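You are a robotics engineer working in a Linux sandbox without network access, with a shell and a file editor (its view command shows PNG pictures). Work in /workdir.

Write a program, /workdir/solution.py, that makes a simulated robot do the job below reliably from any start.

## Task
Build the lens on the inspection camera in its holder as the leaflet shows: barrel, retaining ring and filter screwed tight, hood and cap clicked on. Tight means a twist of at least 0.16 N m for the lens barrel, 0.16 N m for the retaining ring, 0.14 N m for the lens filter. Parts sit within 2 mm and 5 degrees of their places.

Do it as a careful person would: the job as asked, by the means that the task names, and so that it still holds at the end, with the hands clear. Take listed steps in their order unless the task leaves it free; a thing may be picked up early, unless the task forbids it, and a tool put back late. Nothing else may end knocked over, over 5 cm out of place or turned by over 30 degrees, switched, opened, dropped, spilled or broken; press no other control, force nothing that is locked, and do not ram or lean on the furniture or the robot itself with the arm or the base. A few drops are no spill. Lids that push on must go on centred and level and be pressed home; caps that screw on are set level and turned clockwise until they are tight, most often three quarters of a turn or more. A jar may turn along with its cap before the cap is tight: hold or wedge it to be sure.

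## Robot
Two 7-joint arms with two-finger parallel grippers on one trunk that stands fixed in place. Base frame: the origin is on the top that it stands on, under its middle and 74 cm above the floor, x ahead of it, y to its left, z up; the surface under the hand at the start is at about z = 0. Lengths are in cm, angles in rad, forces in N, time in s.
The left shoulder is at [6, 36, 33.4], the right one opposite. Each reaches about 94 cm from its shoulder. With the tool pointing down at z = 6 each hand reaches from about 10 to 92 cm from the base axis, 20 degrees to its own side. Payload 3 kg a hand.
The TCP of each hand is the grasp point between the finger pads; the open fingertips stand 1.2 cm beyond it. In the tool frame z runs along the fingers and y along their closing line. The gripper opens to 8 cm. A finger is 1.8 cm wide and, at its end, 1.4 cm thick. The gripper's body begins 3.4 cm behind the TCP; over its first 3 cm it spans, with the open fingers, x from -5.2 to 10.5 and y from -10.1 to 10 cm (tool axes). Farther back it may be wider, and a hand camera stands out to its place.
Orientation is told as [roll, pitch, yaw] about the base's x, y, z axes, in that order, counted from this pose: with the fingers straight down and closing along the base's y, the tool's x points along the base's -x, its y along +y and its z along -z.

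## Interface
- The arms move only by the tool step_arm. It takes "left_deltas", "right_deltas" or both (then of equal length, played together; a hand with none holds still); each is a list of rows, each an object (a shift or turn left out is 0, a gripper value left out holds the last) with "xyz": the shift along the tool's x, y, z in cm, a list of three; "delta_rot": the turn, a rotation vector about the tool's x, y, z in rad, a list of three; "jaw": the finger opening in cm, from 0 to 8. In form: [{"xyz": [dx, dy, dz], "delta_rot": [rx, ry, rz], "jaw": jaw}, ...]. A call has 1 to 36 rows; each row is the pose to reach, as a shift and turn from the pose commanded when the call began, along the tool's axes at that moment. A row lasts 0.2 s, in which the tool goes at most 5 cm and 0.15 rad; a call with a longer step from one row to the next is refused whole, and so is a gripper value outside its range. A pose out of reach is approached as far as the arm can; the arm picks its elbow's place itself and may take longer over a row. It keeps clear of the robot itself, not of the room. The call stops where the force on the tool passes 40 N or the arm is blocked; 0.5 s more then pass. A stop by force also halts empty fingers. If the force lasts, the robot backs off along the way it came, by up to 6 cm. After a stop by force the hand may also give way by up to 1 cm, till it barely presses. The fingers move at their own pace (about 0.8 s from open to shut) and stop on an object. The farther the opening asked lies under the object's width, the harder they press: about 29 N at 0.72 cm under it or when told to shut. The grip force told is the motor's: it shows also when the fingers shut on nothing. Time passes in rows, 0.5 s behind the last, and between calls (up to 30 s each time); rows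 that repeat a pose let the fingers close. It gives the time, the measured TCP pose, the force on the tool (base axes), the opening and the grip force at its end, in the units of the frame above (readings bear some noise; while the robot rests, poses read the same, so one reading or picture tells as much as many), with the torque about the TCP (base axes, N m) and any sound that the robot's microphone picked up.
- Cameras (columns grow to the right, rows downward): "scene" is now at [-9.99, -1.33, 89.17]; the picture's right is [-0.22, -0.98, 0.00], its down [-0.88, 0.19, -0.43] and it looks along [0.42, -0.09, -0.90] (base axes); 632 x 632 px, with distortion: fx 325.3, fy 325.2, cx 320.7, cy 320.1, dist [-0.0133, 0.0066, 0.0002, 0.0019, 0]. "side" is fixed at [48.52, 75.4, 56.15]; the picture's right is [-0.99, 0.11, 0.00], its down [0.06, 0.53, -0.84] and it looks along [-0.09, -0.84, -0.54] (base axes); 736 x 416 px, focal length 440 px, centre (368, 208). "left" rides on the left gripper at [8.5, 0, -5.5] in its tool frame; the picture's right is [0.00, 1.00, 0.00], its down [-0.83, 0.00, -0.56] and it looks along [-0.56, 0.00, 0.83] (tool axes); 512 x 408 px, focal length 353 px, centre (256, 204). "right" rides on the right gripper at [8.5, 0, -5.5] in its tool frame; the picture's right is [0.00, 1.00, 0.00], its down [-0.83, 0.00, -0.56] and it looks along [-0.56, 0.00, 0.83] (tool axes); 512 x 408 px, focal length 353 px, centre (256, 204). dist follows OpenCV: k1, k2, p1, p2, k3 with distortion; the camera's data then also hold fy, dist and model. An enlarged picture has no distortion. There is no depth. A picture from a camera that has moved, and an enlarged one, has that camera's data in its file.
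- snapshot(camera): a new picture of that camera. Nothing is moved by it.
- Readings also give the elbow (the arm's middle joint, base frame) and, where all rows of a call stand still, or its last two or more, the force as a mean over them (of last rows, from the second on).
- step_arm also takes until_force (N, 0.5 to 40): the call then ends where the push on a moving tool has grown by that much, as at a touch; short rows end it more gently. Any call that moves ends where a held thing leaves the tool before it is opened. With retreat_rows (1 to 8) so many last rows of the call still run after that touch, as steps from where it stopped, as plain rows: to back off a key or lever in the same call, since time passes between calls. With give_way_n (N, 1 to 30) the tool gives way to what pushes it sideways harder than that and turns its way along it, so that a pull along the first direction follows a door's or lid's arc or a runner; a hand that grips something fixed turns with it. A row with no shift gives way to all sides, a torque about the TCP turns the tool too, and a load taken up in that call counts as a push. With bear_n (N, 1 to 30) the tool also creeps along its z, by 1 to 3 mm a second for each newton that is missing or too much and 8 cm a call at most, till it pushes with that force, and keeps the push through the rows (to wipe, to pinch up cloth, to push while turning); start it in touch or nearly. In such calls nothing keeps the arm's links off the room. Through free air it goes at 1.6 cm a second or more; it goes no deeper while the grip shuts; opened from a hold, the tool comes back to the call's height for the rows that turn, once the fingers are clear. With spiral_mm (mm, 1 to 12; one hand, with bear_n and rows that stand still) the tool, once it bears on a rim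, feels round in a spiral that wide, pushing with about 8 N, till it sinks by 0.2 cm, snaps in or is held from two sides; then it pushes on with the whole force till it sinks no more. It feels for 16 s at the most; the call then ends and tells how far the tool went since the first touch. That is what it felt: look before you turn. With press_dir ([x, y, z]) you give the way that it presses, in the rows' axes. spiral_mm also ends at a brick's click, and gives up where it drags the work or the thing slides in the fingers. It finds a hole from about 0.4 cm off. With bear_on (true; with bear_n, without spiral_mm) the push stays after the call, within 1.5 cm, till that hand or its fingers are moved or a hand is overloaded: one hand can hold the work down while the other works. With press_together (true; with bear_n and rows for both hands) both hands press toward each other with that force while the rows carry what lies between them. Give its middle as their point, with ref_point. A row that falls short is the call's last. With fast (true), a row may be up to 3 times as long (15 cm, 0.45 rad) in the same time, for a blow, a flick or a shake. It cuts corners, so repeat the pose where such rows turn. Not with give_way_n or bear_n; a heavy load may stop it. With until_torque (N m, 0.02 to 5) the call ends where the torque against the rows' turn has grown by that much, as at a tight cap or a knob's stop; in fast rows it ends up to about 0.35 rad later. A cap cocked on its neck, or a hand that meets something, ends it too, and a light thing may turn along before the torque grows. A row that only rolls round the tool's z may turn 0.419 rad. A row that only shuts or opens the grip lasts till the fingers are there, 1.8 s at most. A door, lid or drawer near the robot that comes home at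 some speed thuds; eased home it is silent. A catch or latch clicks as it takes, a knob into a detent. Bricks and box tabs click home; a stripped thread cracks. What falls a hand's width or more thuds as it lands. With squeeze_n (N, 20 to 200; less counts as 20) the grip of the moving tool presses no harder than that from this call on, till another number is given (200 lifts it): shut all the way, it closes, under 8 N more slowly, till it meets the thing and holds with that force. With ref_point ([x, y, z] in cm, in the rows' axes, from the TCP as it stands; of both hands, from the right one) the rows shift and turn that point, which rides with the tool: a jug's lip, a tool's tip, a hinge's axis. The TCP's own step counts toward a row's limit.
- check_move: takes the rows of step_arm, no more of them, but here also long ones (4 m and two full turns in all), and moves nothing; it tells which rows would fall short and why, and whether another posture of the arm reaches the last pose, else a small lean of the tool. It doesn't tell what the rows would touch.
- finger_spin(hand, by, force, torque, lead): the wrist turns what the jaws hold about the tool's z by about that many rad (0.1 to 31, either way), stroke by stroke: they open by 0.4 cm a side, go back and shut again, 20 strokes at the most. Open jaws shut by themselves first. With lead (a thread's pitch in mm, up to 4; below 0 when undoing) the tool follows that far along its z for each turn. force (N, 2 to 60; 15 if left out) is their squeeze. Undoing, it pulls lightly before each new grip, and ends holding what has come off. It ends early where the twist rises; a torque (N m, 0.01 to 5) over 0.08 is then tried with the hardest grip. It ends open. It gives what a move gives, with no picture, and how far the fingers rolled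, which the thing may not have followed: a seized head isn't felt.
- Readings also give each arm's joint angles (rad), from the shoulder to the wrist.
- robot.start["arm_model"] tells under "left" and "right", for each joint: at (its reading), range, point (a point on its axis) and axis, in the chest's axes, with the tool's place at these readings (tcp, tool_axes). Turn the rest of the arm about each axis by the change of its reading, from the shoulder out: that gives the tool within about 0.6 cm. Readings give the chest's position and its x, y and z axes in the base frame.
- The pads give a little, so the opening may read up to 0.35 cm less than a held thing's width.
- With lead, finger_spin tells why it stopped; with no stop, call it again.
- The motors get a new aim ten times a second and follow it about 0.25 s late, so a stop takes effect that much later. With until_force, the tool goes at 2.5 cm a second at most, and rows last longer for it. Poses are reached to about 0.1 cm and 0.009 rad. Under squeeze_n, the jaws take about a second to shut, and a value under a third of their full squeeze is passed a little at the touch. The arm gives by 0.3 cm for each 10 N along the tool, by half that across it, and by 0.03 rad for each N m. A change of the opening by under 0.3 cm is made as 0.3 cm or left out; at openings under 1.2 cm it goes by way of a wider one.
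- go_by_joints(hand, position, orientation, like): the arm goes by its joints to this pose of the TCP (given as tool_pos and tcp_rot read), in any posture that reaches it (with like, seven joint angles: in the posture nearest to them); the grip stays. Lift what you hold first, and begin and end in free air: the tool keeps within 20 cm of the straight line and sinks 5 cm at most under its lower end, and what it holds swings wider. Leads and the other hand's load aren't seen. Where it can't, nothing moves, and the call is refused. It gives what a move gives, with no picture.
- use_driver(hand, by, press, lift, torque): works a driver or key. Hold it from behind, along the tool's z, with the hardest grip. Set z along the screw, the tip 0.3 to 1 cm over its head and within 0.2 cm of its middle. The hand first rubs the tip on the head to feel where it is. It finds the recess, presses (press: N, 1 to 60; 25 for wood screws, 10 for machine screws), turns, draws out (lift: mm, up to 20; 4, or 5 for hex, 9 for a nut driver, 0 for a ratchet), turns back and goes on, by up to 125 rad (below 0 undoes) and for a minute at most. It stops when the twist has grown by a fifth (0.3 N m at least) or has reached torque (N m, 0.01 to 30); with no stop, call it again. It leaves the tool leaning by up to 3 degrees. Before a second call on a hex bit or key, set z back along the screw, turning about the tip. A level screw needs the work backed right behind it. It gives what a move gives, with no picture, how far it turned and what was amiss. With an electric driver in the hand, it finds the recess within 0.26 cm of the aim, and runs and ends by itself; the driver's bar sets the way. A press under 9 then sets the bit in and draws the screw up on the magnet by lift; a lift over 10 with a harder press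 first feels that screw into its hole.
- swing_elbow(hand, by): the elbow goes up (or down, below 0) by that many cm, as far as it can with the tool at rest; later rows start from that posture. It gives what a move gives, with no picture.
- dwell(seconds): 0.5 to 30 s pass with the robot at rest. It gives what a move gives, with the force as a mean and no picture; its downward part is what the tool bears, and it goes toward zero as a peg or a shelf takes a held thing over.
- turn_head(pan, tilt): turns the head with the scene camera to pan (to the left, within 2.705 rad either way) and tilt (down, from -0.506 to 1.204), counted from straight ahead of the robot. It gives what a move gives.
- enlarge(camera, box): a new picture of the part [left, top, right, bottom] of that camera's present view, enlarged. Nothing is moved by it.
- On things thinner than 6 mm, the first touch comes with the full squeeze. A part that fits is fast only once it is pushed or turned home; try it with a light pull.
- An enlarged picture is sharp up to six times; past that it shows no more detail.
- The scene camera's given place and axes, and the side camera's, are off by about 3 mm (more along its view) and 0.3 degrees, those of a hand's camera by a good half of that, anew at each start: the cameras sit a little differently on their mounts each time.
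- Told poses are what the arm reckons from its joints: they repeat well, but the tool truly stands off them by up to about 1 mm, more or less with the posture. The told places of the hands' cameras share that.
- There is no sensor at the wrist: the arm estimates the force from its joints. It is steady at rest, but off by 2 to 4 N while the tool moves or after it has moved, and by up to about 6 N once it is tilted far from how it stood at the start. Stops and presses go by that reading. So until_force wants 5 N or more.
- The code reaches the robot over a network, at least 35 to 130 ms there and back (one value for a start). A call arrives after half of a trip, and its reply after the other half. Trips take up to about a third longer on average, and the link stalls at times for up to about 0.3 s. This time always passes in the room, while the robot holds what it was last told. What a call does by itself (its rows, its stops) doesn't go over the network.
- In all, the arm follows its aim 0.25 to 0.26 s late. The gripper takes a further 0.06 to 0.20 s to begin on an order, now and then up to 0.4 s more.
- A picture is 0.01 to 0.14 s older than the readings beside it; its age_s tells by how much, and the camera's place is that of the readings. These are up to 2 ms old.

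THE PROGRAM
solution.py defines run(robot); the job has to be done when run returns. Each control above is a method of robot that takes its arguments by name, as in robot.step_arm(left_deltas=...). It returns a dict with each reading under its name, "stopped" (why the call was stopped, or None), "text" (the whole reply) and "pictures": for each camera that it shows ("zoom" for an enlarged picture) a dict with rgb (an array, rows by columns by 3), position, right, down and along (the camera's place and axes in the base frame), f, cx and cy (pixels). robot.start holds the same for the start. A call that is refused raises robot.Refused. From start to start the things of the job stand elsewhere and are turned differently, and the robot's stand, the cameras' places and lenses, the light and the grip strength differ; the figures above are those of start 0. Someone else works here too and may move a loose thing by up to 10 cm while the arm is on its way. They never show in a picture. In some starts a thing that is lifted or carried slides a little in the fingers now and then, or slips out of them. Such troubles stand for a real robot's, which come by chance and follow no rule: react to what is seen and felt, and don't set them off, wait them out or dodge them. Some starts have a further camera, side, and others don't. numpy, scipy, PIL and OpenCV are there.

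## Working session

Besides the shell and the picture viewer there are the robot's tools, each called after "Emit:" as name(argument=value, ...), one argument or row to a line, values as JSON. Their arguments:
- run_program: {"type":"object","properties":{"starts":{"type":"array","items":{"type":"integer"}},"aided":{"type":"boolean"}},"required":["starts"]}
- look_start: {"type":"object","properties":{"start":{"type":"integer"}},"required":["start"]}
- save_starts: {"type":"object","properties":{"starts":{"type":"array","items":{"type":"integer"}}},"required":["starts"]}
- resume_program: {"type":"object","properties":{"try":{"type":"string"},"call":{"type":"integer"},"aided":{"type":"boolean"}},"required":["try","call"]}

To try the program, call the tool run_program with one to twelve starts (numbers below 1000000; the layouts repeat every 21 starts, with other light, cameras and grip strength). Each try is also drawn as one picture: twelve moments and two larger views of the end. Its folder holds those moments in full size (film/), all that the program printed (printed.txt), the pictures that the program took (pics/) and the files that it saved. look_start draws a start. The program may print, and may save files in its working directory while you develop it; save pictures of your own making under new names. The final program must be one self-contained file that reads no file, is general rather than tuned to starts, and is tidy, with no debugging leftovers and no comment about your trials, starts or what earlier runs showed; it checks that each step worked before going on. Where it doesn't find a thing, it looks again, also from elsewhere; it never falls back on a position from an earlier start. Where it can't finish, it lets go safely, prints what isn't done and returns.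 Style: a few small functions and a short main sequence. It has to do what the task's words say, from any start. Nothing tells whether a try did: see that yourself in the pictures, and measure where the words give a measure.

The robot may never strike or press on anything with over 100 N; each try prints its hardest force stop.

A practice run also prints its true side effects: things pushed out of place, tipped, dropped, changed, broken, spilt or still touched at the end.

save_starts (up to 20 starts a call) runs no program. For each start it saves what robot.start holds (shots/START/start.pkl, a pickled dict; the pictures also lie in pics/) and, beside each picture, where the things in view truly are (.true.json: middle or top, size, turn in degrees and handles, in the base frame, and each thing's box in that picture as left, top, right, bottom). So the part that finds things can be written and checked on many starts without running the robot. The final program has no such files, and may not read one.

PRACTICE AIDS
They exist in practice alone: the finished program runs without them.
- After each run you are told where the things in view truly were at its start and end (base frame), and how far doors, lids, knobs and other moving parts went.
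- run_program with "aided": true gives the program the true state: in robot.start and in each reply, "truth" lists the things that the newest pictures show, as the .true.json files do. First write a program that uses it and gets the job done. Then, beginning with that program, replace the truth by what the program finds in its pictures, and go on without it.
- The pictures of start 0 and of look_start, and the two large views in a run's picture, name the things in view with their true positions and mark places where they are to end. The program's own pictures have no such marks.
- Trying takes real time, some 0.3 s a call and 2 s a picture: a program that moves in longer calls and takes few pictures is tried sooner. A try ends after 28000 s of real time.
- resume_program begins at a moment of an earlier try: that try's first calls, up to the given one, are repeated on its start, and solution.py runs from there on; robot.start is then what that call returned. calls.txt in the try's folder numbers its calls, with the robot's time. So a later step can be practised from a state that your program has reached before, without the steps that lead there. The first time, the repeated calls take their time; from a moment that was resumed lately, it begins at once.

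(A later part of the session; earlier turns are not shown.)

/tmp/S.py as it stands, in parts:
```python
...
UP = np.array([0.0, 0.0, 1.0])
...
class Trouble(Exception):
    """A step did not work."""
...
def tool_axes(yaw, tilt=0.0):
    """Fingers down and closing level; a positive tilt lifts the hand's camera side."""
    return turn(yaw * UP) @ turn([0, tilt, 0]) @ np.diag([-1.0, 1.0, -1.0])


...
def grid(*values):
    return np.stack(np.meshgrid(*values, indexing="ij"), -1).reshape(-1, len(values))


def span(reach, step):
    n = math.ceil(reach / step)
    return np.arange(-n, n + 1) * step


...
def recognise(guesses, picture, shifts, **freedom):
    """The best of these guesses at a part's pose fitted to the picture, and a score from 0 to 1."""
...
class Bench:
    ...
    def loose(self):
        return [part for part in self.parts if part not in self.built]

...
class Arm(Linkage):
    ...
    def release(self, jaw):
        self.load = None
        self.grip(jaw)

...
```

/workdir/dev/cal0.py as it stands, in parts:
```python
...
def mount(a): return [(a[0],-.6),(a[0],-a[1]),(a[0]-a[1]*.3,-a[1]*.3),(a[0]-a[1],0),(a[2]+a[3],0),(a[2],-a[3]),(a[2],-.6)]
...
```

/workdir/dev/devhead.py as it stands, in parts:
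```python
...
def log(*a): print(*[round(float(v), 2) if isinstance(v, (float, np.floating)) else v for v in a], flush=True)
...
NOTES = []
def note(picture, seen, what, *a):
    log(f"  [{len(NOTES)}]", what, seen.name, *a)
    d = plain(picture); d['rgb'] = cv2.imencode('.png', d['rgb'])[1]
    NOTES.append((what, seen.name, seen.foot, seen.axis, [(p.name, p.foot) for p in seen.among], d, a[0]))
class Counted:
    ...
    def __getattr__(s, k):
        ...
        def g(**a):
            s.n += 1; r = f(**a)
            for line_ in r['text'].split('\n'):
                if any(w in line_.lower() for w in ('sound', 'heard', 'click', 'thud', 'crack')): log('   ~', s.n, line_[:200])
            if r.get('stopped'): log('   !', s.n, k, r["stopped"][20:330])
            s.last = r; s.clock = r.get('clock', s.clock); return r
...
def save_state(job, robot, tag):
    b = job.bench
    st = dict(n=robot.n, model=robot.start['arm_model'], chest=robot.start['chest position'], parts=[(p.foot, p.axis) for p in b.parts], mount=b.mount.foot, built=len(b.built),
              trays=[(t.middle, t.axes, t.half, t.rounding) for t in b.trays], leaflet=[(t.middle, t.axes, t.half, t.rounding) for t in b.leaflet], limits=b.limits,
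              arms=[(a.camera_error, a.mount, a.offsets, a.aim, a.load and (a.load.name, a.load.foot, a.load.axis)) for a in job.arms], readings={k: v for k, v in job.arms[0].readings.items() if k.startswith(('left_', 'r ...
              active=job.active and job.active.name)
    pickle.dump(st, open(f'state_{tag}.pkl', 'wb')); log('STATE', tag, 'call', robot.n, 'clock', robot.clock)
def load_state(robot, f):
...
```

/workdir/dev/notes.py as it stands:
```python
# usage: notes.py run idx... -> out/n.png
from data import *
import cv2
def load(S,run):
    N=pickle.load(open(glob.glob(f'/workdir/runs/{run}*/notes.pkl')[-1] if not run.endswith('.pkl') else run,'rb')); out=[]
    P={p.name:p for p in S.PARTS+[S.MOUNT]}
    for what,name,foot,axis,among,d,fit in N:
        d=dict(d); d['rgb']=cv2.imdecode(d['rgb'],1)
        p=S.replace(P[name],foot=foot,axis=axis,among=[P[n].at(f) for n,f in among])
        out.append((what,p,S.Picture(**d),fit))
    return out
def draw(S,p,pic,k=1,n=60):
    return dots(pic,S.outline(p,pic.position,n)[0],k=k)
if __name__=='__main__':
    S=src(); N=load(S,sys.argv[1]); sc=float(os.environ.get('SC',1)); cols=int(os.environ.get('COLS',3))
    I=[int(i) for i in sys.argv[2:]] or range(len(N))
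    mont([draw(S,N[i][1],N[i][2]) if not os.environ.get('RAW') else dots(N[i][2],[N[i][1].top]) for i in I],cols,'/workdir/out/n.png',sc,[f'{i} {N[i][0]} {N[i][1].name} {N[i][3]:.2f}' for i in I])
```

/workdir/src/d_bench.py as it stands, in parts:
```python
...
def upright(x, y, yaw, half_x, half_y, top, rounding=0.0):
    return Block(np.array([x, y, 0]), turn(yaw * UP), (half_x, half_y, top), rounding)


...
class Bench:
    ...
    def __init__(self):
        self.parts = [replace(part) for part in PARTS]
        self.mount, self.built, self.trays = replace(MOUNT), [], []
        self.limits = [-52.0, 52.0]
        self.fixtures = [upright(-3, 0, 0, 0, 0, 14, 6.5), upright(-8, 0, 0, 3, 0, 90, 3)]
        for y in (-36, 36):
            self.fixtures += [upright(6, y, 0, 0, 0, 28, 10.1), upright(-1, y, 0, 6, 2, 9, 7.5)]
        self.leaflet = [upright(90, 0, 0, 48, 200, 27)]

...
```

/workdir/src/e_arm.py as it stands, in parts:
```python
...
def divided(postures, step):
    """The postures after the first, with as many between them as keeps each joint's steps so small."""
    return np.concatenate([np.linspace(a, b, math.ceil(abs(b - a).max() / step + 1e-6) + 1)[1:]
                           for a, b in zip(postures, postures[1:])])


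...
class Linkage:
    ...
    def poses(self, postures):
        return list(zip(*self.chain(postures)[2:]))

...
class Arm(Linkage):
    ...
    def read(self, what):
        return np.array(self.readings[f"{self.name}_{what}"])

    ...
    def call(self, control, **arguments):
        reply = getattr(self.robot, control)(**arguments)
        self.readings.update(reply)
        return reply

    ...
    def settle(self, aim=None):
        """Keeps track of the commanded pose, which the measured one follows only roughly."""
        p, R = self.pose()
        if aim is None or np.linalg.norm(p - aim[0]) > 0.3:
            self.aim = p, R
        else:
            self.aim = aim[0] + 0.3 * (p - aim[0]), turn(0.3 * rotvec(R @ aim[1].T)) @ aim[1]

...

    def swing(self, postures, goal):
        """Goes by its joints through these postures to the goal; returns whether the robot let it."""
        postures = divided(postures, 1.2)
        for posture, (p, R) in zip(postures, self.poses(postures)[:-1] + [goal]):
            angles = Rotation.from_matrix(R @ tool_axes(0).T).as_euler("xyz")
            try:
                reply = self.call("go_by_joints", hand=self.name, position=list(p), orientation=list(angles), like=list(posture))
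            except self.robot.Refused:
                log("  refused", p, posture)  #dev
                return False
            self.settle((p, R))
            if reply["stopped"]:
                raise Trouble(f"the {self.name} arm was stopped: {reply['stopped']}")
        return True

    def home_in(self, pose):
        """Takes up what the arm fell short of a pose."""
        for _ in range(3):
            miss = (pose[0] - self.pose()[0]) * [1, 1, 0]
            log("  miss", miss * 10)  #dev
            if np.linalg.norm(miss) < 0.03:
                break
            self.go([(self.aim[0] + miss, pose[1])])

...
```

View /workdir/start0/pics/000_scene.png

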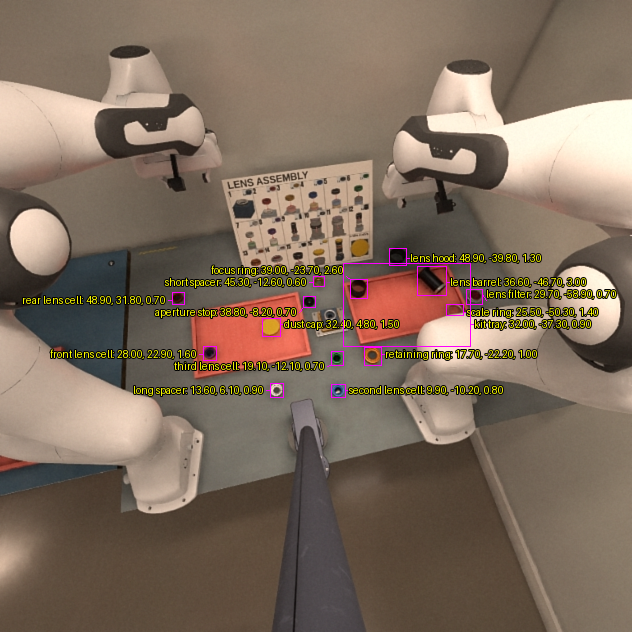

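```bash
cd /workdir && cat runs/024_start0/printed.txt | cut -c1-260 | tail -20; cat runs/025_start0/printed.txt | cut -c1-260 | tail -30; ls dev; cat dev/data.py; sed -n 245,275p runs/023_start0/calls.txt | cut -c1-160
```

```text
[ 0.98  0.35  0.68  2.72  2.15 -0.27 -2.1 ] [  9.9  -10.17   4.3 ]
refused [ 0.37  0.08  0.55  2.76  1.08  0.07 -1.08] [34.61 -7.62 10.96] it found no way there; nothing moved | every row is in reach
refused [ 0.49  0.13  0.58  2.75  1.29  0.   -1.28] [30.34 -5.83  9.37] it found no way there; nothing moved | every row is in reach
ok [ 0.61  0.19  0.6   2.74  1.51 -0.06 -1.49] [25.59 -5.17  7.76] [ 0.62  0.19  0.6   2.74  1.51 -0.06 -1.49] 247.6
ok [ 0.73  0.24  0.63  2.73  1.72 -0.13 -1.69] [20.48 -5.68  6.27] [ 0.7   0.24  0.67  2.76  1.63 -0.13 -1.61] 248.9
ok [ 0.61  0.19  0.6   2.74  1.51 -0.06 -1.49] [25.59 -5.17  7.76] [ 0.62  0.18  0.59  2.75  1.48 -0.06 -1.46] 250.2
ok [ 0.49  0.13  0.58  2.75  1.29  0.   -1.28] [30.34 -5.83  9.37] [ 0.46  0.13  0.6   2.75  1.29  0.   -1.29] 251.4
ok [ 0.37  0.08  0.55  2.76  1.08  0.07 -1.08] [34.61 -7.62 10.96] [ 0.43  0.08  0.49  2.76  1.12  0.07 -1.11] 252.7
[ 0.98  0.35  0.68  2.72  2.15 -0.27 -2.1 ] [  9.91 -10.16   4.3 ]
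refused [34.61 -7.62 10.96] hand 0.9@0/22 link 1.4@0 dq 1.02
refused [34.61 -7.62 10.96] hand 1.0@0/25 link 1.5@0 dq 1.19
refused [25.59 -5.17  7.76] hand 1.0@0/17 link 1.4@0 dq 0.77
refused [34.61 -7.62 10.96] hand 1.0@0/25 link 1.5@0 dq 1.19
refused [29.91 -0.14 11.93] hand 0.3@3/66 link 1.0@0 dq 3.24
refused [30.  -3.   5.5] hand 0.9@1/47 link 1.1@0 dq 2.27
refused [ 33.99 -21.     6.49] hand -2.4@25/47 link 1.5@0 dq 2.27
refused [30.  -3.   5.5] hand 0.9@1/47 link 1.1@0 dq 2.27
refused [ 39.97 -20.01  15.02] hand 0.9@0/55 link 1.3@0 dq 2.70
refused [ 39.94 -30.01   1.84] hand -2.9@22/50 link 1.5@0 dq 2.43
refused [ 41.98 -20.01  15.01] hand 0.9@0/55 link 1.3@0 dq 2.68
refused [ 30.8 -12.8   7.5] hand -1.4@53/62 link 1.1@0 dq 3.01
cal0.py
data.py
devhead.py
e1.py
e2.py
e3.py
e4.py
e5.py
e6.py
e7.py
fake.py
fit0.py
lay.pkl
lay.py
lib0.py
mkD.py
mont.py
notes.py
orth0.py
r1.py
shape0.py
showD.py
state.pkl
t1.py
t10.py
t11.py
t12.py
t13.py
t14.py
t15.py
t16.py
t17.py
t18.py
t19.py
t2.py
t20.py
t3.py
t4.py
t5.py
t6.py
t7.py
t8.py
t9.py
truth.pkl
util.py
zooms.pkl
import sys,pickle,glob,os,time
sys.path.insert(0,'/workdir/dev'); from mont import mont
import numpy as np
np.set_printoptions(precision=2,suppress=True,linewidth=170)
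def src(*names):
    import types
    m=types.ModuleType('S'); sys.modules['S']=m
    code=''.join(open(f).read() for f in sorted(glob.glob('/workdir/src/*.py')) if not names or os.path.basename(f)[0] in names)
    open('/tmp/S.py','w').write(code); exec(compile(code,'/tmp/S.py','exec'),m.__dict__); return m
def surveys(S,pat='*'):
    for f in sorted(glob.glob(f'/workdir/runs/{pat}/D.pkl')):
        D=pickle.load(open(f,'rb'))
        if len(D)!=4: continue
        yield f.split('/')[-2],D[0],[S.Picture(*[w[k] for k in('position','axes','f','centre','rgb')]) for _,w in D[1]]
def dots(pic,P,im=None,col=(0,255,0),k=1):
    import cv2
    if im is None: im=cv2.resize((255*(pic.rgb[:,:,::-1]/255.)**.7).astype('u1'),None,fx=k,fy=k,interpolation=cv2.INTER_CUBIC)
    for u,v in pic.project(np.array(P))*k:
        if 0<=u<im.shape[1] and 0<=v<im.shape[0]: im[int(v),max(0,int(u)-1):int(u)+1]=col
    return im
245 222.8 s step_arm
246 223.6 s step_arm
247 224.4 s step_arm
248 226.3 s step_arm
249 227.6 s step_arm
250 228.6 s step_arm
251 228.8 s enlarge
252 229.6 s check_move
253 231.8 s go_by_joints
254 232.0 s check_move
255 232.2 s check_move
256 232.3 s check_move
257 234.4 s go_by_joints
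258 236.4 s go_by_joints
259 238.4 s go_by_joints
260 238.5 s check_move
261 239.4 s step_arm
262 239.6 s enlarge
263 240.8 s step_arm
264 242.5 s step_arm
265 243.9 s step_arm
266 245.0 s step_arm
267 245.1 s enlarge
268 245.3 s check_move
269 245.4 s check_move
270 245.6 s check_move
271 247.3 s go_by_joints
272 248.3 s check_move
273 248.5 s check_move
274 248.6 s check_move
275 249.8 s check_move
```

```bash
cd /workdir && python3 - <<'E'
import re
p='src/d_bench.py'; s=open(p).read()
s=s.replace("[upright(-3, 0, 0, 0, 0, 14, 6.5), upright(-8, 0, 0, 3, 0, 90, 3)]","[upright(-3, 0, 0, 0, 0, 16, 8.5), upright(-8, 0, 0, 3, 0, 90, 5.5)]")
open(p,'w').write(s)
p='src/e_arm.py'; s=open(p).read()
old=s[s.index("    def swing(self"):s.index("    def home_in")]
new='''    def swing(self, postures, goal):
        """Goes by its joints through these postures to the goal, in shorter legs where long ones are refused.
        Returns whether it got there."""
        legs = list(divided(postures, 1.2))
        while legs:
            p, R = self.poses(legs[0][None])[0] if legs[1:] else goal
            angles = Rotation.from_matrix(R @ tool_axes(0).T).as_euler("xyz")
            try:
                reply = self.call("go_by_joints", hand=self.name, position=list(p), orientation=list(angles), like=list(legs[0]))
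            except self.robot.Refused:
                log("  refused", p, legs[0])  #dev
                left = legs[0] - self.read("joint angles")
                if abs(left).max() < 0.3:
                    return False
                legs.insert(0, legs[0] - left / 2)
                continue
            self.settle((p, R))
            if reply["stopped"]:
                raise Trouble(f"the {self.name} arm was stopped: {reply['stopped']}")
            legs.pop(0)
        return True

'''
s=s.replace(old,new); open(p,'w').write(s)
p='dev/devhead.py'; s=open(p).read()
s=s.replace("s.n += 1; r = f(**a)","r = f(**a); s.n += 1")
open(p,'w').write(s)
E
(time python3 dev/t13.py 0 1 2 3 4 5 6 7 8 9 10 > /tmp/a.txt &  python3 dev/t13.py 11 12 13 14 15 16 17 18 19 20 > /tmp/b.txt; wait); cat /tmp/a.txt /tmp/b.txt
```

```text
    0 second lens cell [  9.9 -10.2   0.8] 10 right r 26.1 extra 0.0 jaw 4.8 n 1004 tilt 0 tw -0.8 q5 -2.6 {'link': 8, 'route': 2}
    0 iris ring [ 18.1 -42.    0.7] 31 right r 13.5 extra 4.57 jaw 8 n 33 tilt 45 tw -0.5 q5 -0.2 {'ik': 31}
    0 scale ring [ 25.5 -50.3   1.4] 0 right r 24.2 extra 3.5 jaw 6.1 n 144 tilt 0 tw 0.1 q5 2.6 {}
1 !!! lens barrel [  8.74 -21.82   2.25] 10 {'hand': 6, 'link': 2, 'route': 1, 'ik': 1}
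2 !!! short spacer [18.  32.8  0.6] 2 {'link': 1, 'ik': 1}
    2 lens barrel [40.8  -7.22  3.05] 0 right r 45.1 extra 5.72 jaw 6.2 n 44 tilt 0 tw -0.1 q5 0.0 {}
    3 scale ring [  8.3 -20.7   0.6] 9 left r 56.7 extra 3.87 jaw 6.1 n 424 tilt -25 tw -0.0 q5 -1.5 {'link': 9}
    4 aperture stop [55.6  24.    0.65] 0 left r 51.0 extra 3.63 jaw 4.8 n 134 tilt -18 tw -1.2 q5 0.8 {}
    4 long spacer [ 7.8 11.   0.9] 8 left r 25.1 extra 0.0 jaw 4.8 n 806 tilt 0 tw -0.8 q5 -2.6 {'link': 7, 'route': 1}
    4 dust cap [38.6   8.5   1.45] 0 left r 42.6 extra 3.5 jaw 6.7 n 288 tilt 0 tw 0.0 q5 -0.0 {}
    5 long spacer [22.7 44.7  1.7] 0 left r 18.8 extra 0.0 jaw 8 n 203 tilt 0 tw -0.6 q5 2.6 {}
    5 dust cap [10.5  21.3   0.65] 5 right r 57.5 extra 3.63 jaw 6.7 n 326 tilt -18 tw -0.6 q5 0.8 {'link': 5}
    6 third lens cell [10.5  9.6  0.7] 9 left r 26.8 extra 0.0 jaw 4.8 n 1028 tilt 0 tw -0.7 q5 -2.6 {'link': 8, 'route': 1}
    6 long spacer [19.6 43.6  0.9] 3 left r 15.6 extra 3.35 jaw 4.8 n 73 tilt -10 tw 2.6 q5 2.6 {'ik': 3}
    6 iris ring [  7.9 -18.8   0.7] 48 right r 17.3 extra 0.0 jaw 8 n 582 tilt 0 tw 2.6 q5 2.6 {'link': 32, 'ik': 16}
    6 scale ring [ 39.7 -31.7   1.4] 0 right r 34.0 extra 4.15 jaw 6.1 n 413 tilt 33 tw 1.2 q5 0.6 {}
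    7 rear lens cell [19.7 27.7  0.7] 8 right r 65.2 extra 0.0 jaw 8 n 170 tilt 0 tw -1.6 q5 -0.0 {'link': 4, 'ik': 4}
    7 lens filter [ 15.4 -26.1   0.7] 0 left r 62.8 extra 4.12 jaw 6.2 n 104 tilt -32 tw -1.4 q5 0.8 {}
    8 short spacer [9.6 2.1 0.6] 0 left r 34.1 extra 3.87 jaw 4.8 n 330 tilt -25 tw -1.2 q5 1.3 {}
    8 lens barrel [ 14.82 -47.48   2.25] 5 right r 14.5 extra 6.24 jaw 6.2 n 15 tilt -15 tw -2.9 q5 2.6 {'ik': 5}
    9 short spacer [44.9 42.3  1.4] 0 left r 39.4 extra 0.0 jaw 8 n 314 tilt 0 tw 1.3 q5 0.0 {}
    9 second lens cell [17.7 42.2  0.8] 0 left r 13.2 extra 4.82 jaw 4.8 n 59 tilt 52 tw -0.3 q5 -0.1 {}
    9 lens barrel [ 28.9  -40.92   2.25] 0 right r 23.4 extra 4.15 jaw 6.2 n 234 tilt 45 tw -0.3 q5 -0.1 {}
    10 aperture stop [ 5.8  23.2   0.65] 4 right r 59.2 extra 4.12 jaw 4.8 n 68 tilt -32 tw -0.2 q5 -2.0 {'link': 2, 'hand': 2}
    10 lens barrel [ 20.7  -48.15   2.25] 4 right r 19.1 extra 2.16 jaw 8 n 64 tilt 52 tw -1.0 q5 -0.5 {'ik': 4}
    11 second lens cell [24.6 34.5  1.6] 0 left r 18.7 extra 0.0 jaw 8 n 178 tilt 0 tw 3.1 q5 2.6 {}
    11 long spacer [ 5.  14.3  0.9] 8 left r 21.7 extra 0.0 jaw 4.8 n 484 tilt 0 tw -0.8 q5 -2.6 {'link': 6, 'route': 2}
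    11 lens filter [ 22.7 -37.4   0.7] 30 right r 16.8 extra 3.35 jaw 6.2 n 298 tilt -10 tw 2.9 q5 2.6 {'ik': 15, 'link': 15}
    12 short spacer [ 9.5 21.4  0.6] 5 right r 57.5 extra 3.87 jaw 4.8 n 404 tilt -25 tw -0.1 q5 -2.0 {'link': 5}
    12 lens filter [ 11.3 -20.8   0.7] 29 left r 57.1 extra 0.0 jaw 8 n 630 tilt 0 tw -0.5 q5 0.0 {'link': 17, 'ik': 12}
    13 lens filter [  8.4 -15.2   0.7] 6 right r 20.9 extra 0.0 jaw 6.2 n 1136 tilt 0 tw -1.0 q5 -2.6 {'link': 3, 'route': 3}
    13 dust cap [26.6  20.1   1.45] 0 left r 26.0 extra 3.7 jaw 6.0 n 462 tilt 20 tw -0.0 q5 -0.0 {}
    14 short spacer [ 5.6 18.1  0.6] 41 left r 17.9 extra 0.0 jaw 8 n 392 tilt 0 tw -0.8 q5 -2.6 {'link': 41}
    14 lens barrel [ 15.66 -19.35   2.25] 1 left r 56.2 extra 4.5 jaw 6.2 n 130 tilt -30 tw 0.0 q5 -2.0 {'link': 1}
    14 iris ring [ 18.8 -44.1   0.7] 4 right r 15.1 extra 4.57 jaw 6.2 n 62 tilt 45 tw -0.6 q5 -0.2 {'ik': 4}
    15 front lens cell [ 8.6 19.9  0.8] 61 right r 56.0 extra 3.63 jaw 4.8 n 598 tilt -18 tw -0.6 q5 -2.6 {'link': 36, 'ik': 24, 'hand': 1}
    16 third lens cell [22.  31.1  1.5] 11 left r 16.7 extra 0.0 jaw 8 n 321 tilt 0 tw -2.7 q5 2.6 {'ik': 6, 'link': 5}
    16 lens barrel [ 54.88 -30.03   2.25] 0 right r 49.2 extra 4.5 jaw 6.2 n 57 tilt -15 tw -0.8 q5 0.8 {}
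    16 dust cap [33.7  46.9   1.45] 0 left r 29.8 extra 4.15 jaw 6.7 n 319 tilt 33 tw 0.7 q5 0.3 {}
    17 third lens cell [24.1 -5.9  0.7] 0 right r 35.1 extra 3.5 jaw 4.8 n 360 tilt 0 tw 1.0 q5 0.0 {}
    17 scale ring [ 10.  -20.8   0.6] 28 left r 56.9 extra 3.63 jaw 6.1 n 530 tilt -18 tw -0.8 q5 0.8 {'link': 22, 'ik': 6}
    18 scale ring [39.1 -9.9  1.4] 0 right r 42.2 extra 3.5 jaw 6.1 n 210 tilt 0 tw -0.0 q5 0.0 {}
    18 retaining ring [40.4 -1.8  1. ] 0 right r 48.5 extra 3.5 jaw 6.2 n 88 tilt 0 tw 0.1 q5 0.0 {}
    19 rear lens cell [37.3  2.2  0.7] 0 left r 46.1 extra 3.5 jaw 4.8 n 214 tilt 0 tw 0.6 q5 -0.0 {}
    19 aperture stop [18.5  28.3   0.65] 15 right r 65.5 extra 4.12 jaw 4.8 n 138 tilt -32 tw -1.2 q5 0.9 {'link': 10, 'ik': 5}
    20 short spacer [14.6 26.   0.6] 0 right r 62.6 extra 4.57 jaw 8 n 4 tilt 45 tw 1.8 q5 1.1 {}
    20 second lens cell [23.  36.4  0.8] 6 left r 17.0 extra 0.0 jaw 8 n 310 tilt 0 tw 2.5 q5 2.6 {'ik': 3, 'link': 3}
real	1m20.823s
user	1m18.752s
sys	0m1.293s
```

```bash
cd /workdir && cp runs/023_start0/state_2.pkl dev/state.pkl && cat > dev/mk.sh <<'E'
#!/bin/bash
cd /workdir; cat src/*.py dev/devhead.py dev/${1:-r1}.py > solution.py; python3 -m py_compile solution.py && echo built
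E
chmod +x dev/mk.sh && dev/mk.sh
```

```text
built
```

Emit:
resume_program(
  try="023_start0",
  call=251,
)

```text
start 0: the program crashed; ended at 463 s after 230 calls; force stops 0; side effects: optic barrel is still touched; picture: runs/026_start0/film.png
truly, at the start (base frame, cm): rear lens cell middle [48.9, 31.8, 0.7], turned 146.0 degrees; short spacer middle [45.3, -12.6, 0.6], turned -172.0 degrees; second lens cell middle [9.9, -10.2, 0.8], turned -55.0 degrees; aperture stop middle [38.8, -8.2, 0.7], turned -129.0 degrees; third lens cell middle [19.1, -12.1, 0.7], turned -47.0 degrees; long spacer middle [13.6, 6.1, 0.9], turned 151.0 degrees; front lens cell middle [28.0, 22.9, 1.6], turned 147.0 degrees; iris ring middle [18.1, -42.0, 0.7], turned -3.0 degrees; scale ring middle [25.5, -50.3, 1.4], turned -52.0 degrees; focus ring middle [39.0, -23.7, 2.6], turned 153.0 degrees; lens barrel middle [36.6, -46.7, 3.0], turned -155.0 degrees; retaining ring middle [17.7, -22.2, 1.0], turned -25.0 degrees; lens filter middle [29.7, -58.9, 0.7], turned -177.0 degrees; lens hood middle [48.9, -39.8, 1.3], turned 0.0 degrees; dust cap middle [32.4, 4.8, 1.5], turned 18.0 degrees; kit tray middle [32.0, -37.3, 0.9], turned -90.0 degrees
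truly, at the end (base frame, cm): rear lens cell middle [30.8, -12.8, 5.5], turned 92.0 degrees; short spacer middle [30.8, -12.8, 6.4], turned -149.0 degrees; second lens cell middle [30.8, -12.8, 7.4], turned 158.0 degrees; aperture stop middle [30.8, -12.8, 8.4], turned -156.0 degrees; third lens cell middle [30.8, -12.8, 9.4], turned -60.0 degrees; long spacer middle [30.8, -12.9, 10.6], turned -152.0 degrees; front lens cell middle [30.8, -12.8, 11.9], turned 120.0 degrees; iris ring middle [18.1, -42.0, 0.7], turned -3.0 degrees; scale ring middle [25.5, -50.3, 1.4], turned -52.0 degrees; focus ring middle [39.0, -23.7, 2.6], turned 153.0 degrees; lens barrel middle [30.8, -12.8, 8.8], turned -150.0 degrees; retaining ring middle [17.7, -22.2, 1.0], turned -25.0 degrees; lens filter middle [29.7, -58.9, 0.7], turned -177.0 degrees; lens hood middle [48.9, -39.8, 1.3], turned 0.0 degrees; dust cap middle [32.4, 4.8, 1.5], turned 18.0 degrees; inspection camera middle [30.8, -12.8, 3.0], turned -90.0 degrees
2  0.  ]
  miss [-0.33  0.18  0.  ]
  miss [-0.33  0.18  0.  ]
  lowered [0.01 0.05 0.03] False [-0.7  0.1  6.7]
  [24] verify front lens cell 0.88 [ 0.06 -0.04 -0.02] [ 0.05 -0.1 ]
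STATE 7 call 427 clock 394.1
take lens barrel right twist 2.31 z [ 0.69  0.38 -0.62] jaw 6.2 awkward 2.16 [ 36.7  -46.36   3.05] [-0.63  0.04 -0.16  2.96  1.72  0.88  0.18]
  [25] inspect lens barrel 0.72 [ 0.02 -0.56 -0.12]
   ! 438 step_arm ght hand): the force on the tool changed by as much as was asked; the commanded pose now lies on the row's line, as far along as the tool got
  gap 3.91 23.3 [-0.02  0.04  0.86] stopped in row 9 (right hand): the force on the tool changed by as much as was asked; the commanded pose now lies on the row's line, as far along as the tool got
  [26] held lens barrel 0.0 [-0.69  0.    0.45] [ 9.58 -0.   -6.25]
put down -0.0 [ 0.6  -0.19 -0.78] [ 49.18 -49.74   4.09]
   ! 450 step_arm ight hand): the force on the tool changed by as much as was asked; the commanded pose now lies on the row's line, as far along as the tool got
   stopped in row 11 (right hand): the force on the tool changed by as much as was asked; the commanded pose now lies on the row's line, as far along as the tool got [ 50.04 -49.91   0.03]
take lens barrel right twist 0.04 z [ 0.  0. -1.] jaw 6.2 awkward 0.0 [ 50.03 -49.9    7.2 ] [-0.29  0.08 -0.01  2.53  0.    0.53  0.04]
  [27] inspect lens barrel 0.56 [ 0.03 -0.04 -0.  ]
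  gap 3.97 23.5 [ 0.08  0.05 -0.02] None
  [28] held lens barrel 0.58 [-0.02 -0.02  0.05] [ 0.04  0.06 -0.  ]
  [29] held lens barrel 0.59 [-0.03 -0.   -0.06] [ 0.22 -0.06  0.  ]
  [30] top front lens cell 0.46 [ 0.1  -0.02 -0.  ]
  miss [-0.11  0.23 -0.  ]
   ! 479 step_arm ight hand): the force on the tool changed by as much as was asked; the commanded pose now lies on the row's line, as far along as the tool got
  lowered [0.04 0.02 0.15] True [0.2 0.9 2.1]
STATE end call 479 clock 462.8
Traceback (most recent call last):
  File "solution.py", line 1212, in run
    job.build_in(part); save_state(job, robot, len(job.bench.built))
    ~~~~~~~~~~~~^^^^^^
  File "solution.py", line 1150, in build_in
    if part.joint != "set": raise Trouble("stop here")  #dev
                            ^^^^^^^^^^^^^^^^^^^^^^^^^^
<run_path>.Trouble: stop here
```

```bash
cd /workdir && cut -c1-220 runs/026_start0/printed.txt | head -80; python3 dev/notes.py 026 25 26 27 28 29 30
```

```text
take second lens cell right twist -0.86 z [ 0.  0. -1.] jaw 4.8 awkward 0.0 [ 10.18 -10.52   1.8 ] [ 2.24  0.26 -1.    2.67 -2.55 -0.4   1.58]
  [0] inspect second lens cell 0.75 [-0.33  0.35  0.  ]
  gap 3.32 22.5 [ 0.03  0.08 -0.06] None
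  [1] held second lens cell 0.79 [ 0.09  0.02 -0.02] [0.07 0.02 0.  ]
  refused [34.47 -7.87 10.53] [ 0.99  0.08 -0.33  2.75 -1.1   0.14  0.59]
  [2] held second lens cell 0.82 [ 0.01 -0.02 -0.  ] [-0.23  0.12 -0.  ]
  [3] top short spacer 0.6 [ 0.03 -0.02 -0.  ]
  miss [ 0.3  -0.55  0.  ]
  miss [ 0.2  -0.65  0.  ]
  miss [-0.5   0.65  0.  ]
   ! 301 step_arm ght hand): the force on the tool changed by as much as was asked; the commanded pose now lies on the row's line, as far along as the tool got
  lowered [-0.05 -0.    0.03] True [0.1 1.9 1.2]
  [4] verify second lens cell 0.87 [-0.02  0.01  0.02] [ 0.19 -0.02]
STATE 3 call 304 clock 277.2
take aperture stop right twist -0.52 z [ 0.  0. -1.] jaw 4.8 awkward 0.0 [38.91 -8.08  1.8 ] [ 0.65  0.17  0.05  2.62 -0.03  0.35 -0.5 ]
  [5] inspect aperture stop 0.64 [-0.13  0.   -0.  ]
  gap 3.25 22.2 [ 0.04  0.01 -0.01] None
  [6] held aperture stop 0.71 [ 0.02 -0.02 -0.03] [0.02 0.2  0.  ]
  [7] held aperture stop 0.74 [0.02 0.01 0.02] [ 0.58 -0.13  0.  ]
  [8] top second lens cell 0.83 [ 0.01 -0.03 -0.  ]
  miss [ 0.05 -0.17 -0.  ]
   ! 327 step_arm ght hand): the force on the tool changed by as much as was asked; the commanded pose now lies on the row's line, as far along as the tool got
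  lowered [0.04 0.06 0.  ] True [-0.8  0.3  2.9]
  [9] verify aperture stop 0.73 [ 0.09  0.14 -0.05] [-0.46 -0.51]
STATE 4 call 330 clock 298.6
take third lens cell left twist 0.43 z [ 0.  0. -1.] jaw 4.8 awkward 0.0 [ 19.18 -12.01   1.8 ] [ 1.28  0.3   0.02  2.4  -0.01  0.44  0.44]
  [10] inspect third lens cell 0.59 [-0.04 -0.09 -0.  ]
  gap 3.32 22.5 [0.05 0.03 0.04] None
  [11] held third lens cell 0.77 [ 0.01 -0.02  0.02] [-0.43 -0.09  0.  ]
  [12] held third lens cell 0.74 [ 0.04 -0.01 -0.02] [-0.22  0.03  0.  ]
  [13] top aperture stop 0.46 [-0.03  0.14  0.  ]
  miss [-0.56 -0.66  0.  ]
  miss [-0.26  0.54  0.  ]
  miss [ 0.34 -0.56  0.  ]
   ! 358 step_arm ft hand): the force on the tool changed by as much as was asked; the commanded pose now lies on the row's line, as far along as the tool got
  lowered [ 0.01 -0.05 -0.  ] True [1.5 0.9 1.9]
  [14] verify third lens cell 0.83 [ 0.07 -0.05 -0.13] [-0.08  0.28]
STATE 5 call 361 clock 326.3
take long spacer left twist -0.78 z [ 0.  0. -1.] jaw 4.8 awkward 0.0 [13.72  6.12  1.8 ] [ 0.65  0.35  0.82  2.5   2.56 -0.47 -3.27]
  [15] inspect long spacer 0.65 [-0.08  0.04  0.  ]
  gap 3.35 22.8 [-0.01  0.02 -0.02] None
  [16] held long spacer 0.65 [-0.04 -0.   -0.  ] [-0.03  0.71  0.  ]
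  refused [22.08 -2.44  8.65] [ 0.95  0.23  0.42  2.61  1.55 -0.06 -1.99]
  [17] held long spacer 0.62 [ 0.04 -0.01 -0.03] [-0.1  -0.12 -0.  ]
  [18] top third lens cell 0.75 [ 0.02  0.03 -0.  ]
  miss [-0.83 -0.4  -0.  ]
  miss [ 0.37  0.5  -0.  ]
  miss [ 0.07 -0.7   0.  ]
  lowered [ 0.04 -0.07 -0.05] False [2.2 1.3 5. ]
  [19] verify long spacer 0.66 [-0.02 -0.06 -0.01] [ 0.14 -0.67]
STATE 6 call 397 clock 366.4
take front lens cell right twist -0.01 z [ 0.  0. -1.] jaw 4.8 awkward 0.0 [27.85 22.95  2.6 ] [ 1.19  0.56  0.03  1.91 -0.03  0.68  0.01]
  [20] inspect front lens cell 0.84 [0.15 0.02 0.  ]
  gap 3.25 22.8 [0.03 0.01 0.01] None
  [21] held front lens cell 0.77 [ 0.05  0.02 -0.12] [-0.03  0.08  0.  ]
  [22] held front lens cell 0.78 [0.   0.01 0.07] [-0.15 -0.12  0.  ]
  [23] top long spacer 0.63 [ 0.01 -0.11 -0.  ]
  miss [ 0.27 -1.02  0.  ]
  miss [-0.33  0.18  0.  ]
  miss [-0.33  0.18  0.  ]
  lowered [0.01 0.05 0.03] False [-0.7  0.1  6.7]
  [24] verify front lens cell 0.88 [ 0.06 -0.04 -0.02] [ 0.05 -0.1 ]
STATE 7 call 427 clock 394.1
take lens barrel right twist 2.31 z [ 0.69  0.38 -0.62] jaw 6.2 awkward 2.16 [ 36.7  -46.36   3.05] [-0.63  0.04 -0.16  2.96  1.72  0.88  0.18]
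  [25] inspect lens barrel 0.72 [ 0.02 -0.56 -0.12]
   ! 438 step_arm ght hand): the force on the tool changed by as much as was asked; the commanded pose now lies on the row's line, as far along as the tool got
  gap 3.91 23.3 [-0.02  0.04  0.86] stopped in row 9 (right hand): the force on the tool changed by as much as was asked; the commanded pose now lies on the row's line, as far along as the tool got
  [26] held lens barrel 0.0 [-0.69  0.    0.45] [ 9.58 -0.   -6.25]
put down -0.0 [ 0.6  -0.19 -0.78] [ 49.18 -49.74   4.09]
   ! 450 step_arm ight hand): the force on the tool changed by as much as was asked; the commanded pose now lies on the row's line, as far along as the tool got
   stopped in row 11 (right hand): the force on the tool changed by as much as was asked; the commanded pose now lies on the row's line, as far along as the tool got [ 50.04 -49.91   0.03]
take lens barrel right twist 0.04 z [ 0.  0. -1.] jaw 6.2 awkward 0.0 [ 50.03 -49.9    7.2 ] [-0.29  0.08 -0.01  2.53  0.    0.53  0.04]
  [27] inspect lens barrel 0.56 [ 0.03 -0.04 -0.  ]
  gap 3.97 23.5 [ 0.08  0.05 -0.02] None
  [28] held lens barrel 0.58 [-0.02 -0.02  0.05] [ 0.04  0.06 -0.  ]
  [29] held lens barrel 0.59 [-0.03 -0.   -0.06] [ 0.22 -0.06  0.  ]
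  [30] top front lens cell 0.46 [ 0.1  -0.02 -0.  ]
  miss [-0.11  0.23 -0.  ]
   ! 479 step_arm ight hand): the force on the tool changed by as much as was asked; the commanded pose now lies on the row's line, as far along as the tool got
  lowered [0.04 0.02 0.15] True [0.2 0.9 2.1]
```

View /workdir/out/n.png

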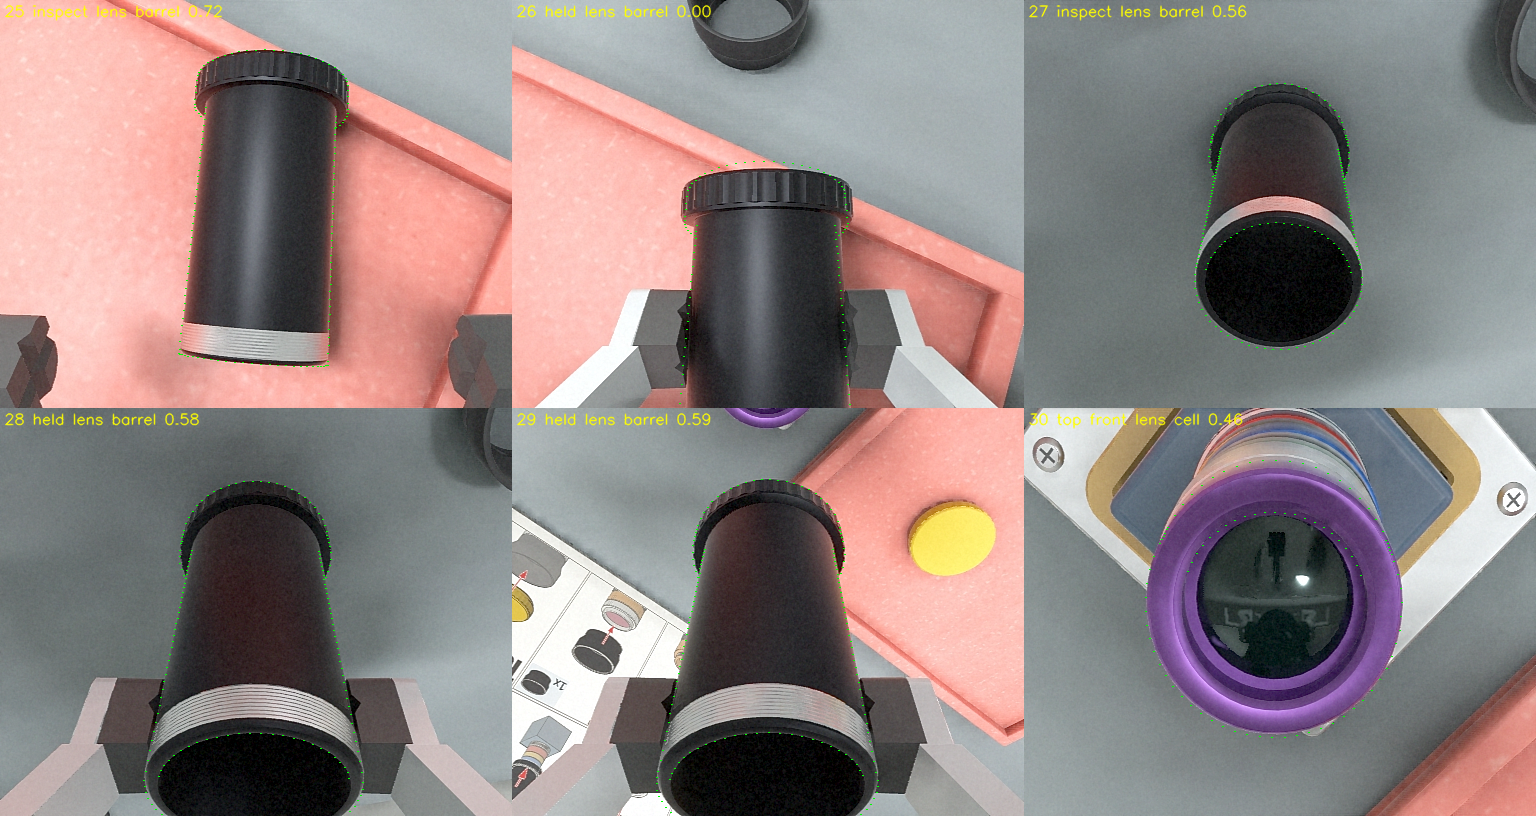

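View /workdir/runs/026_start0/film.png

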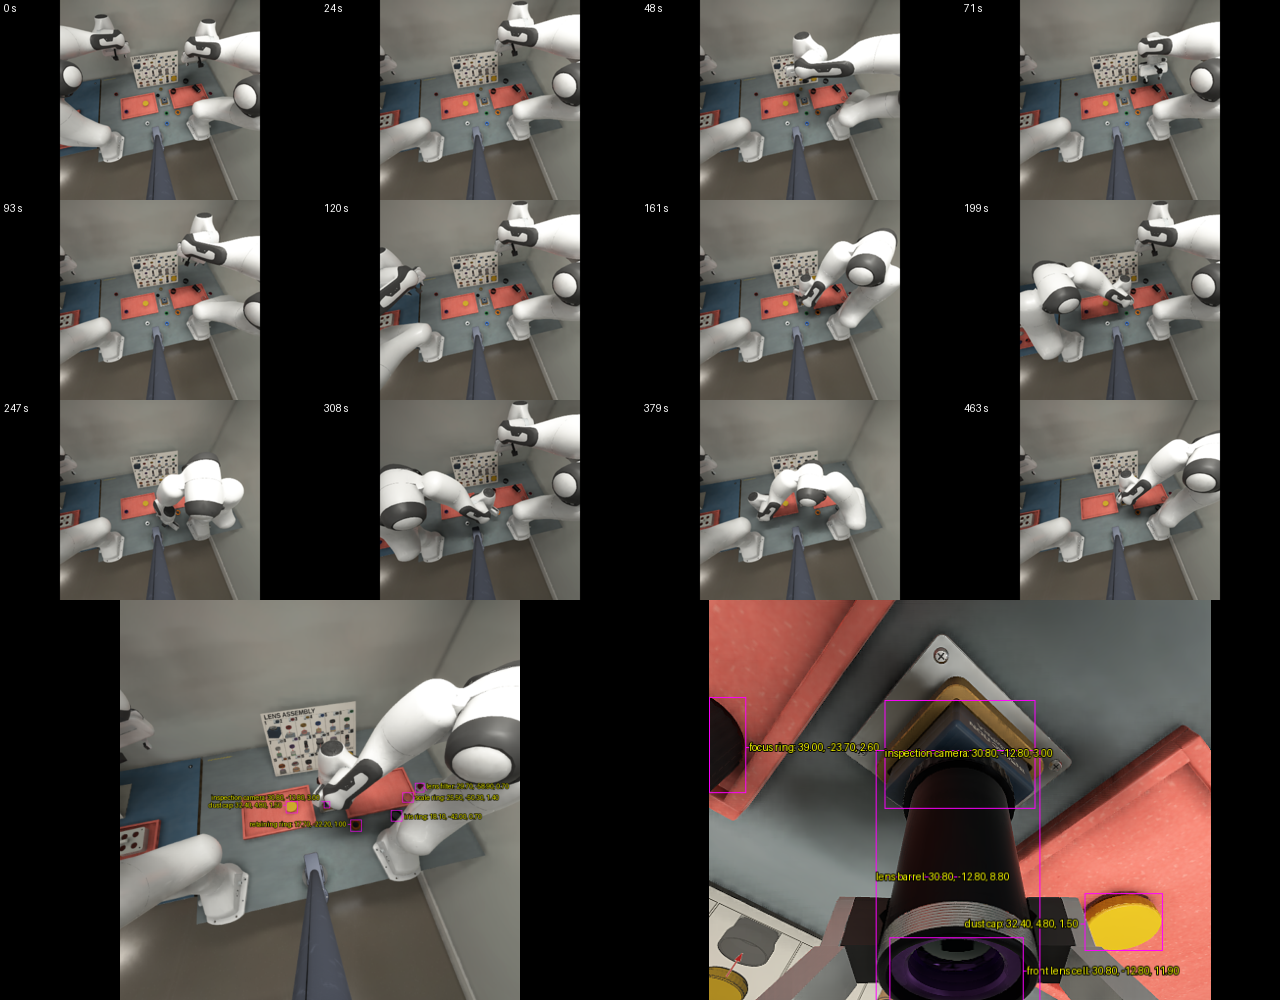

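```bash
cd /workdir && tail -3 runs/026_start0/calls.txt && cp runs/026_start0/state_end.pkl dev/state.pkl && cat > dev/e8.py <<'E'


def run(robot):
    robot = Counted(robot)
    job = load_state(robot, '/workdir/dev/state.pkl')
    arm = job.active; part = job.bench.loose()[0]
    def look(z):
        built = replace(part, foot=np.r_[arm.mount[:2], z], axis=UP)
        picture = arm.picture(built.middle, 5.5)
        seen, fit = recognise([built], picture, grid(span(0.1, 0.1), span(0.1, 0.1), span(0.5, 0.1)), rise=0.1, lean=0.03)
        note(picture, seen, "verify", fit, seen.foot - built.foot, np.degrees(seen.axis[:2]))
    try:
        look(4.6)
        arm.release(5)
        look(4.6)
        for k in range(4):
            r = arm.call('finger_spin', hand=arm.name, by=3.14, force=15, torque=0.22, lead=0.75)
            print(r['text']); print([k for k in r]); arm.settle()
            look(4.6)
    finally:
        save_state(job, robot, 'end')
        pickle.dump(NOTES, open('notes.pkl', 'wb'))
E
dev/mk.sh e8
```

```text
477 450.0 s step_arm
478 457.9 s step_arm
479 462.8 s step_arm
built
```

Emit:
resume_program(
  try="026_start0",
  call=479,
)

```text
start 0: the program ran to its end; ended at 540 s after 11 calls; force stops 0; side effects: none; picture: runs/027_start0/film.png
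truly, at the start (base frame, cm): rear lens cell middle [48.9, 31.8, 0.7], turned 146.0 degrees; short spacer middle [45.3, -12.6, 0.6], turned -172.0 degrees; second lens cell middle [9.9, -10.2, 0.8], turned -55.0 degrees; aperture stop middle [38.8, -8.2, 0.7], turned -129.0 degrees; third lens cell middle [19.1, -12.1, 0.7], turned -47.0 degrees; long spacer middle [13.6, 6.1, 0.9], turned 151.0 degrees; front lens cell middle [28.0, 22.9, 1.6], turned 147.0 degrees; iris ring middle [18.1, -42.0, 0.7], turned -3.0 degrees; scale ring middle [25.5, -50.3, 1.4], turned -52.0 degrees; focus ring middle [39.0, -23.7, 2.6], turned 153.0 degrees; lens barrel middle [36.6, -46.7, 3.0], turned -155.0 degrees; retaining ring middle [17.7, -22.2, 1.0], turned -25.0 degrees; lens filter middle [29.7, -58.9, 0.7], turned -177.0 degrees; lens hood middle [48.9, -39.8, 1.3], turned 0.0 degrees; dust cap middle [32.4, 4.8, 1.5], turned 18.0 degrees; kit tray middle [32.0, -37.3, 0.9], turned -90.0 degrees
truly, at the end (base frame, cm): second lens cell middle [30.7, -12.8, 7.4], turned 157.0 degrees; long spacer middle [30.8, -12.8, 10.6], turned -152.0 degrees; front lens cell middle [30.8, -12.8, 11.9], turned 120.0 degrees; iris ring middle [18.1, -42.0, 0.7], turned -3.0 degrees; scale ring middle [25.5, -50.3, 1.4], turned -52.0 degrees; focus ring middle [39.0, -23.7, 2.6], turned 153.0 degrees; lens barrel middle [30.8, -12.8, 8.7], turned -152.0 degrees; retaining ring middle [17.7, -22.2, 1.0], turned -25.0 degrees; lens filter middle [29.7, -58.9, 0.7], turned -177.0 degrees; dust cap middle [32.4, 4.8, 1.5], turned 18.0 degrees; inspection camera middle [30.8, -12.8, 3.0], turned -90.0 degrees; kit tray middle [32.0, 11.2, 0.9], turned -90.0 degrees; kit tray middle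 [32.0, -37.3, 0.9], turned -90.0 degrees; leaflet middle [60.5, -11.2, 13.3], turned -92.0 degrees
t_joint angles: [-0.325, -0.405, -0.012, 2.395, -0.007, 1.152, 0.003]
left_elbow: [1.31, 34.49, 65.71]
right_tool_pos: [30.82, -12.76, 11.85]
right_tcp_rot: [0.012, 0.004, 0.742]
right_ft_force: [-0.5, 0.9, 1.0]
right_mean force: [-0.51, 0.79, 0.89]
right_ft_torque: [-0.22, -0.11, -0.06]
right_finger_gap: 6.08
right_grasp_force: 0.1
right_joint angles: [0.571, -0.126, 0.202, 2.913, 0.108, 0.356, -0.072]
right_elbow: [8.49, -32.4, 65.79]
chest position: [-0.01, 0.02, 33.4]
chest axes: [[1.0, 0.0, 0.0], [0.0, 1.0, 0.0], [0.0, 0.0, 1.0]]
head pan, tilt: [-0.216, 1.122]
fingers rolled: 3.142
strokes: 3
['stopped', 'text', 'clock', 'left_tool_pos', 'left_tcp_rot', 'left_ft_force', 'left_mean force', 'left_ft_torque', 'left_finger_gap', 'left_grasp_force', 'left_joint angles', 'left_elbow', 'right_tool_pos', 'right_tcp_rot', 'right_ft_force', 'right_mean force', 'right_ft_torque', 'right_finger_gap', 'right_grasp_force', 'right_joint angles', 'right_elbow', 'chest position', 'chest axes', 'head pan, tilt', 'fingers rolled', 'strokes', 'pictures']
  [4] verify lens barrel 0.47 [ 0.14  0.11 -0.19] [-1.22 -1.1 ]
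clock: 539.4
left_tool_pos: [46.0, 50.05, 36.96]
left_tcp_rot: [0.002, 0.0, 0.337]
left_ft_force: [0.6, 1.7, 0.8]
left_mean force: [0.64, 1.68, 0.78]
left_ft_torque: [-0.33, 0.09, -0.07]
left_finger_gap: 8.0
left_grasp_force: 0.1
left_joint angles: [-0.325, -0.405, -0.012, 2.395, -0.007, 1.152, 0.003]
left_elbow: [1.31, 34.49, 65.71]
right_tool_pos: [30.72, -12.71, 11.91]
right_tcp_rot: [0.014, 0.0, 0.742]
right_ft_force: [0.9, 1.6, 0.9]
right_mean force: [1.27, 1.52, 0.54]
right_ft_torque: [-0.42, 0.11, 0.05]
right_finger_gap: 6.04
right_grasp_force: 0.1
right_joint angles: [0.553, -0.131, 0.227, 2.915, 0.127, 0.354, -0.082]
right_elbow: [8.29, -32.4, 65.79]
chest position: [-0.01, 0.02, 33.4]
chest axes: [[1.0, 0.0, 0.0], [0.0, 1.0, 0.0], [0.0, 0.0, 1.0]]
head pan, tilt: [-0.216, 1.122]
fingers rolled: 3.142
strokes: 3
['stopped', 'text', 'clock', 'left_tool_pos', 'left_tcp_rot', 'left_ft_force', 'left_mean force', 'left_ft_torque', 'left_finger_gap', 'left_grasp_force', 'left_joint angles', 'left_elbow', 'right_tool_pos', 'right_tcp_rot', 'right_ft_force', 'right_mean force', 'right_ft_torque', 'right_finger_gap', 'right_grasp_force', 'right_joint angles', 'right_elbow', 'chest position', 'chest axes', 'head pan, tilt', 'fingers rolled', 'strokes', 'pictures']
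  [5] verify lens barrel 0.48 [ 0.13  0.13 -0.25] [-1.23 -1.03]
STATE end call 490 clock 539.4
```

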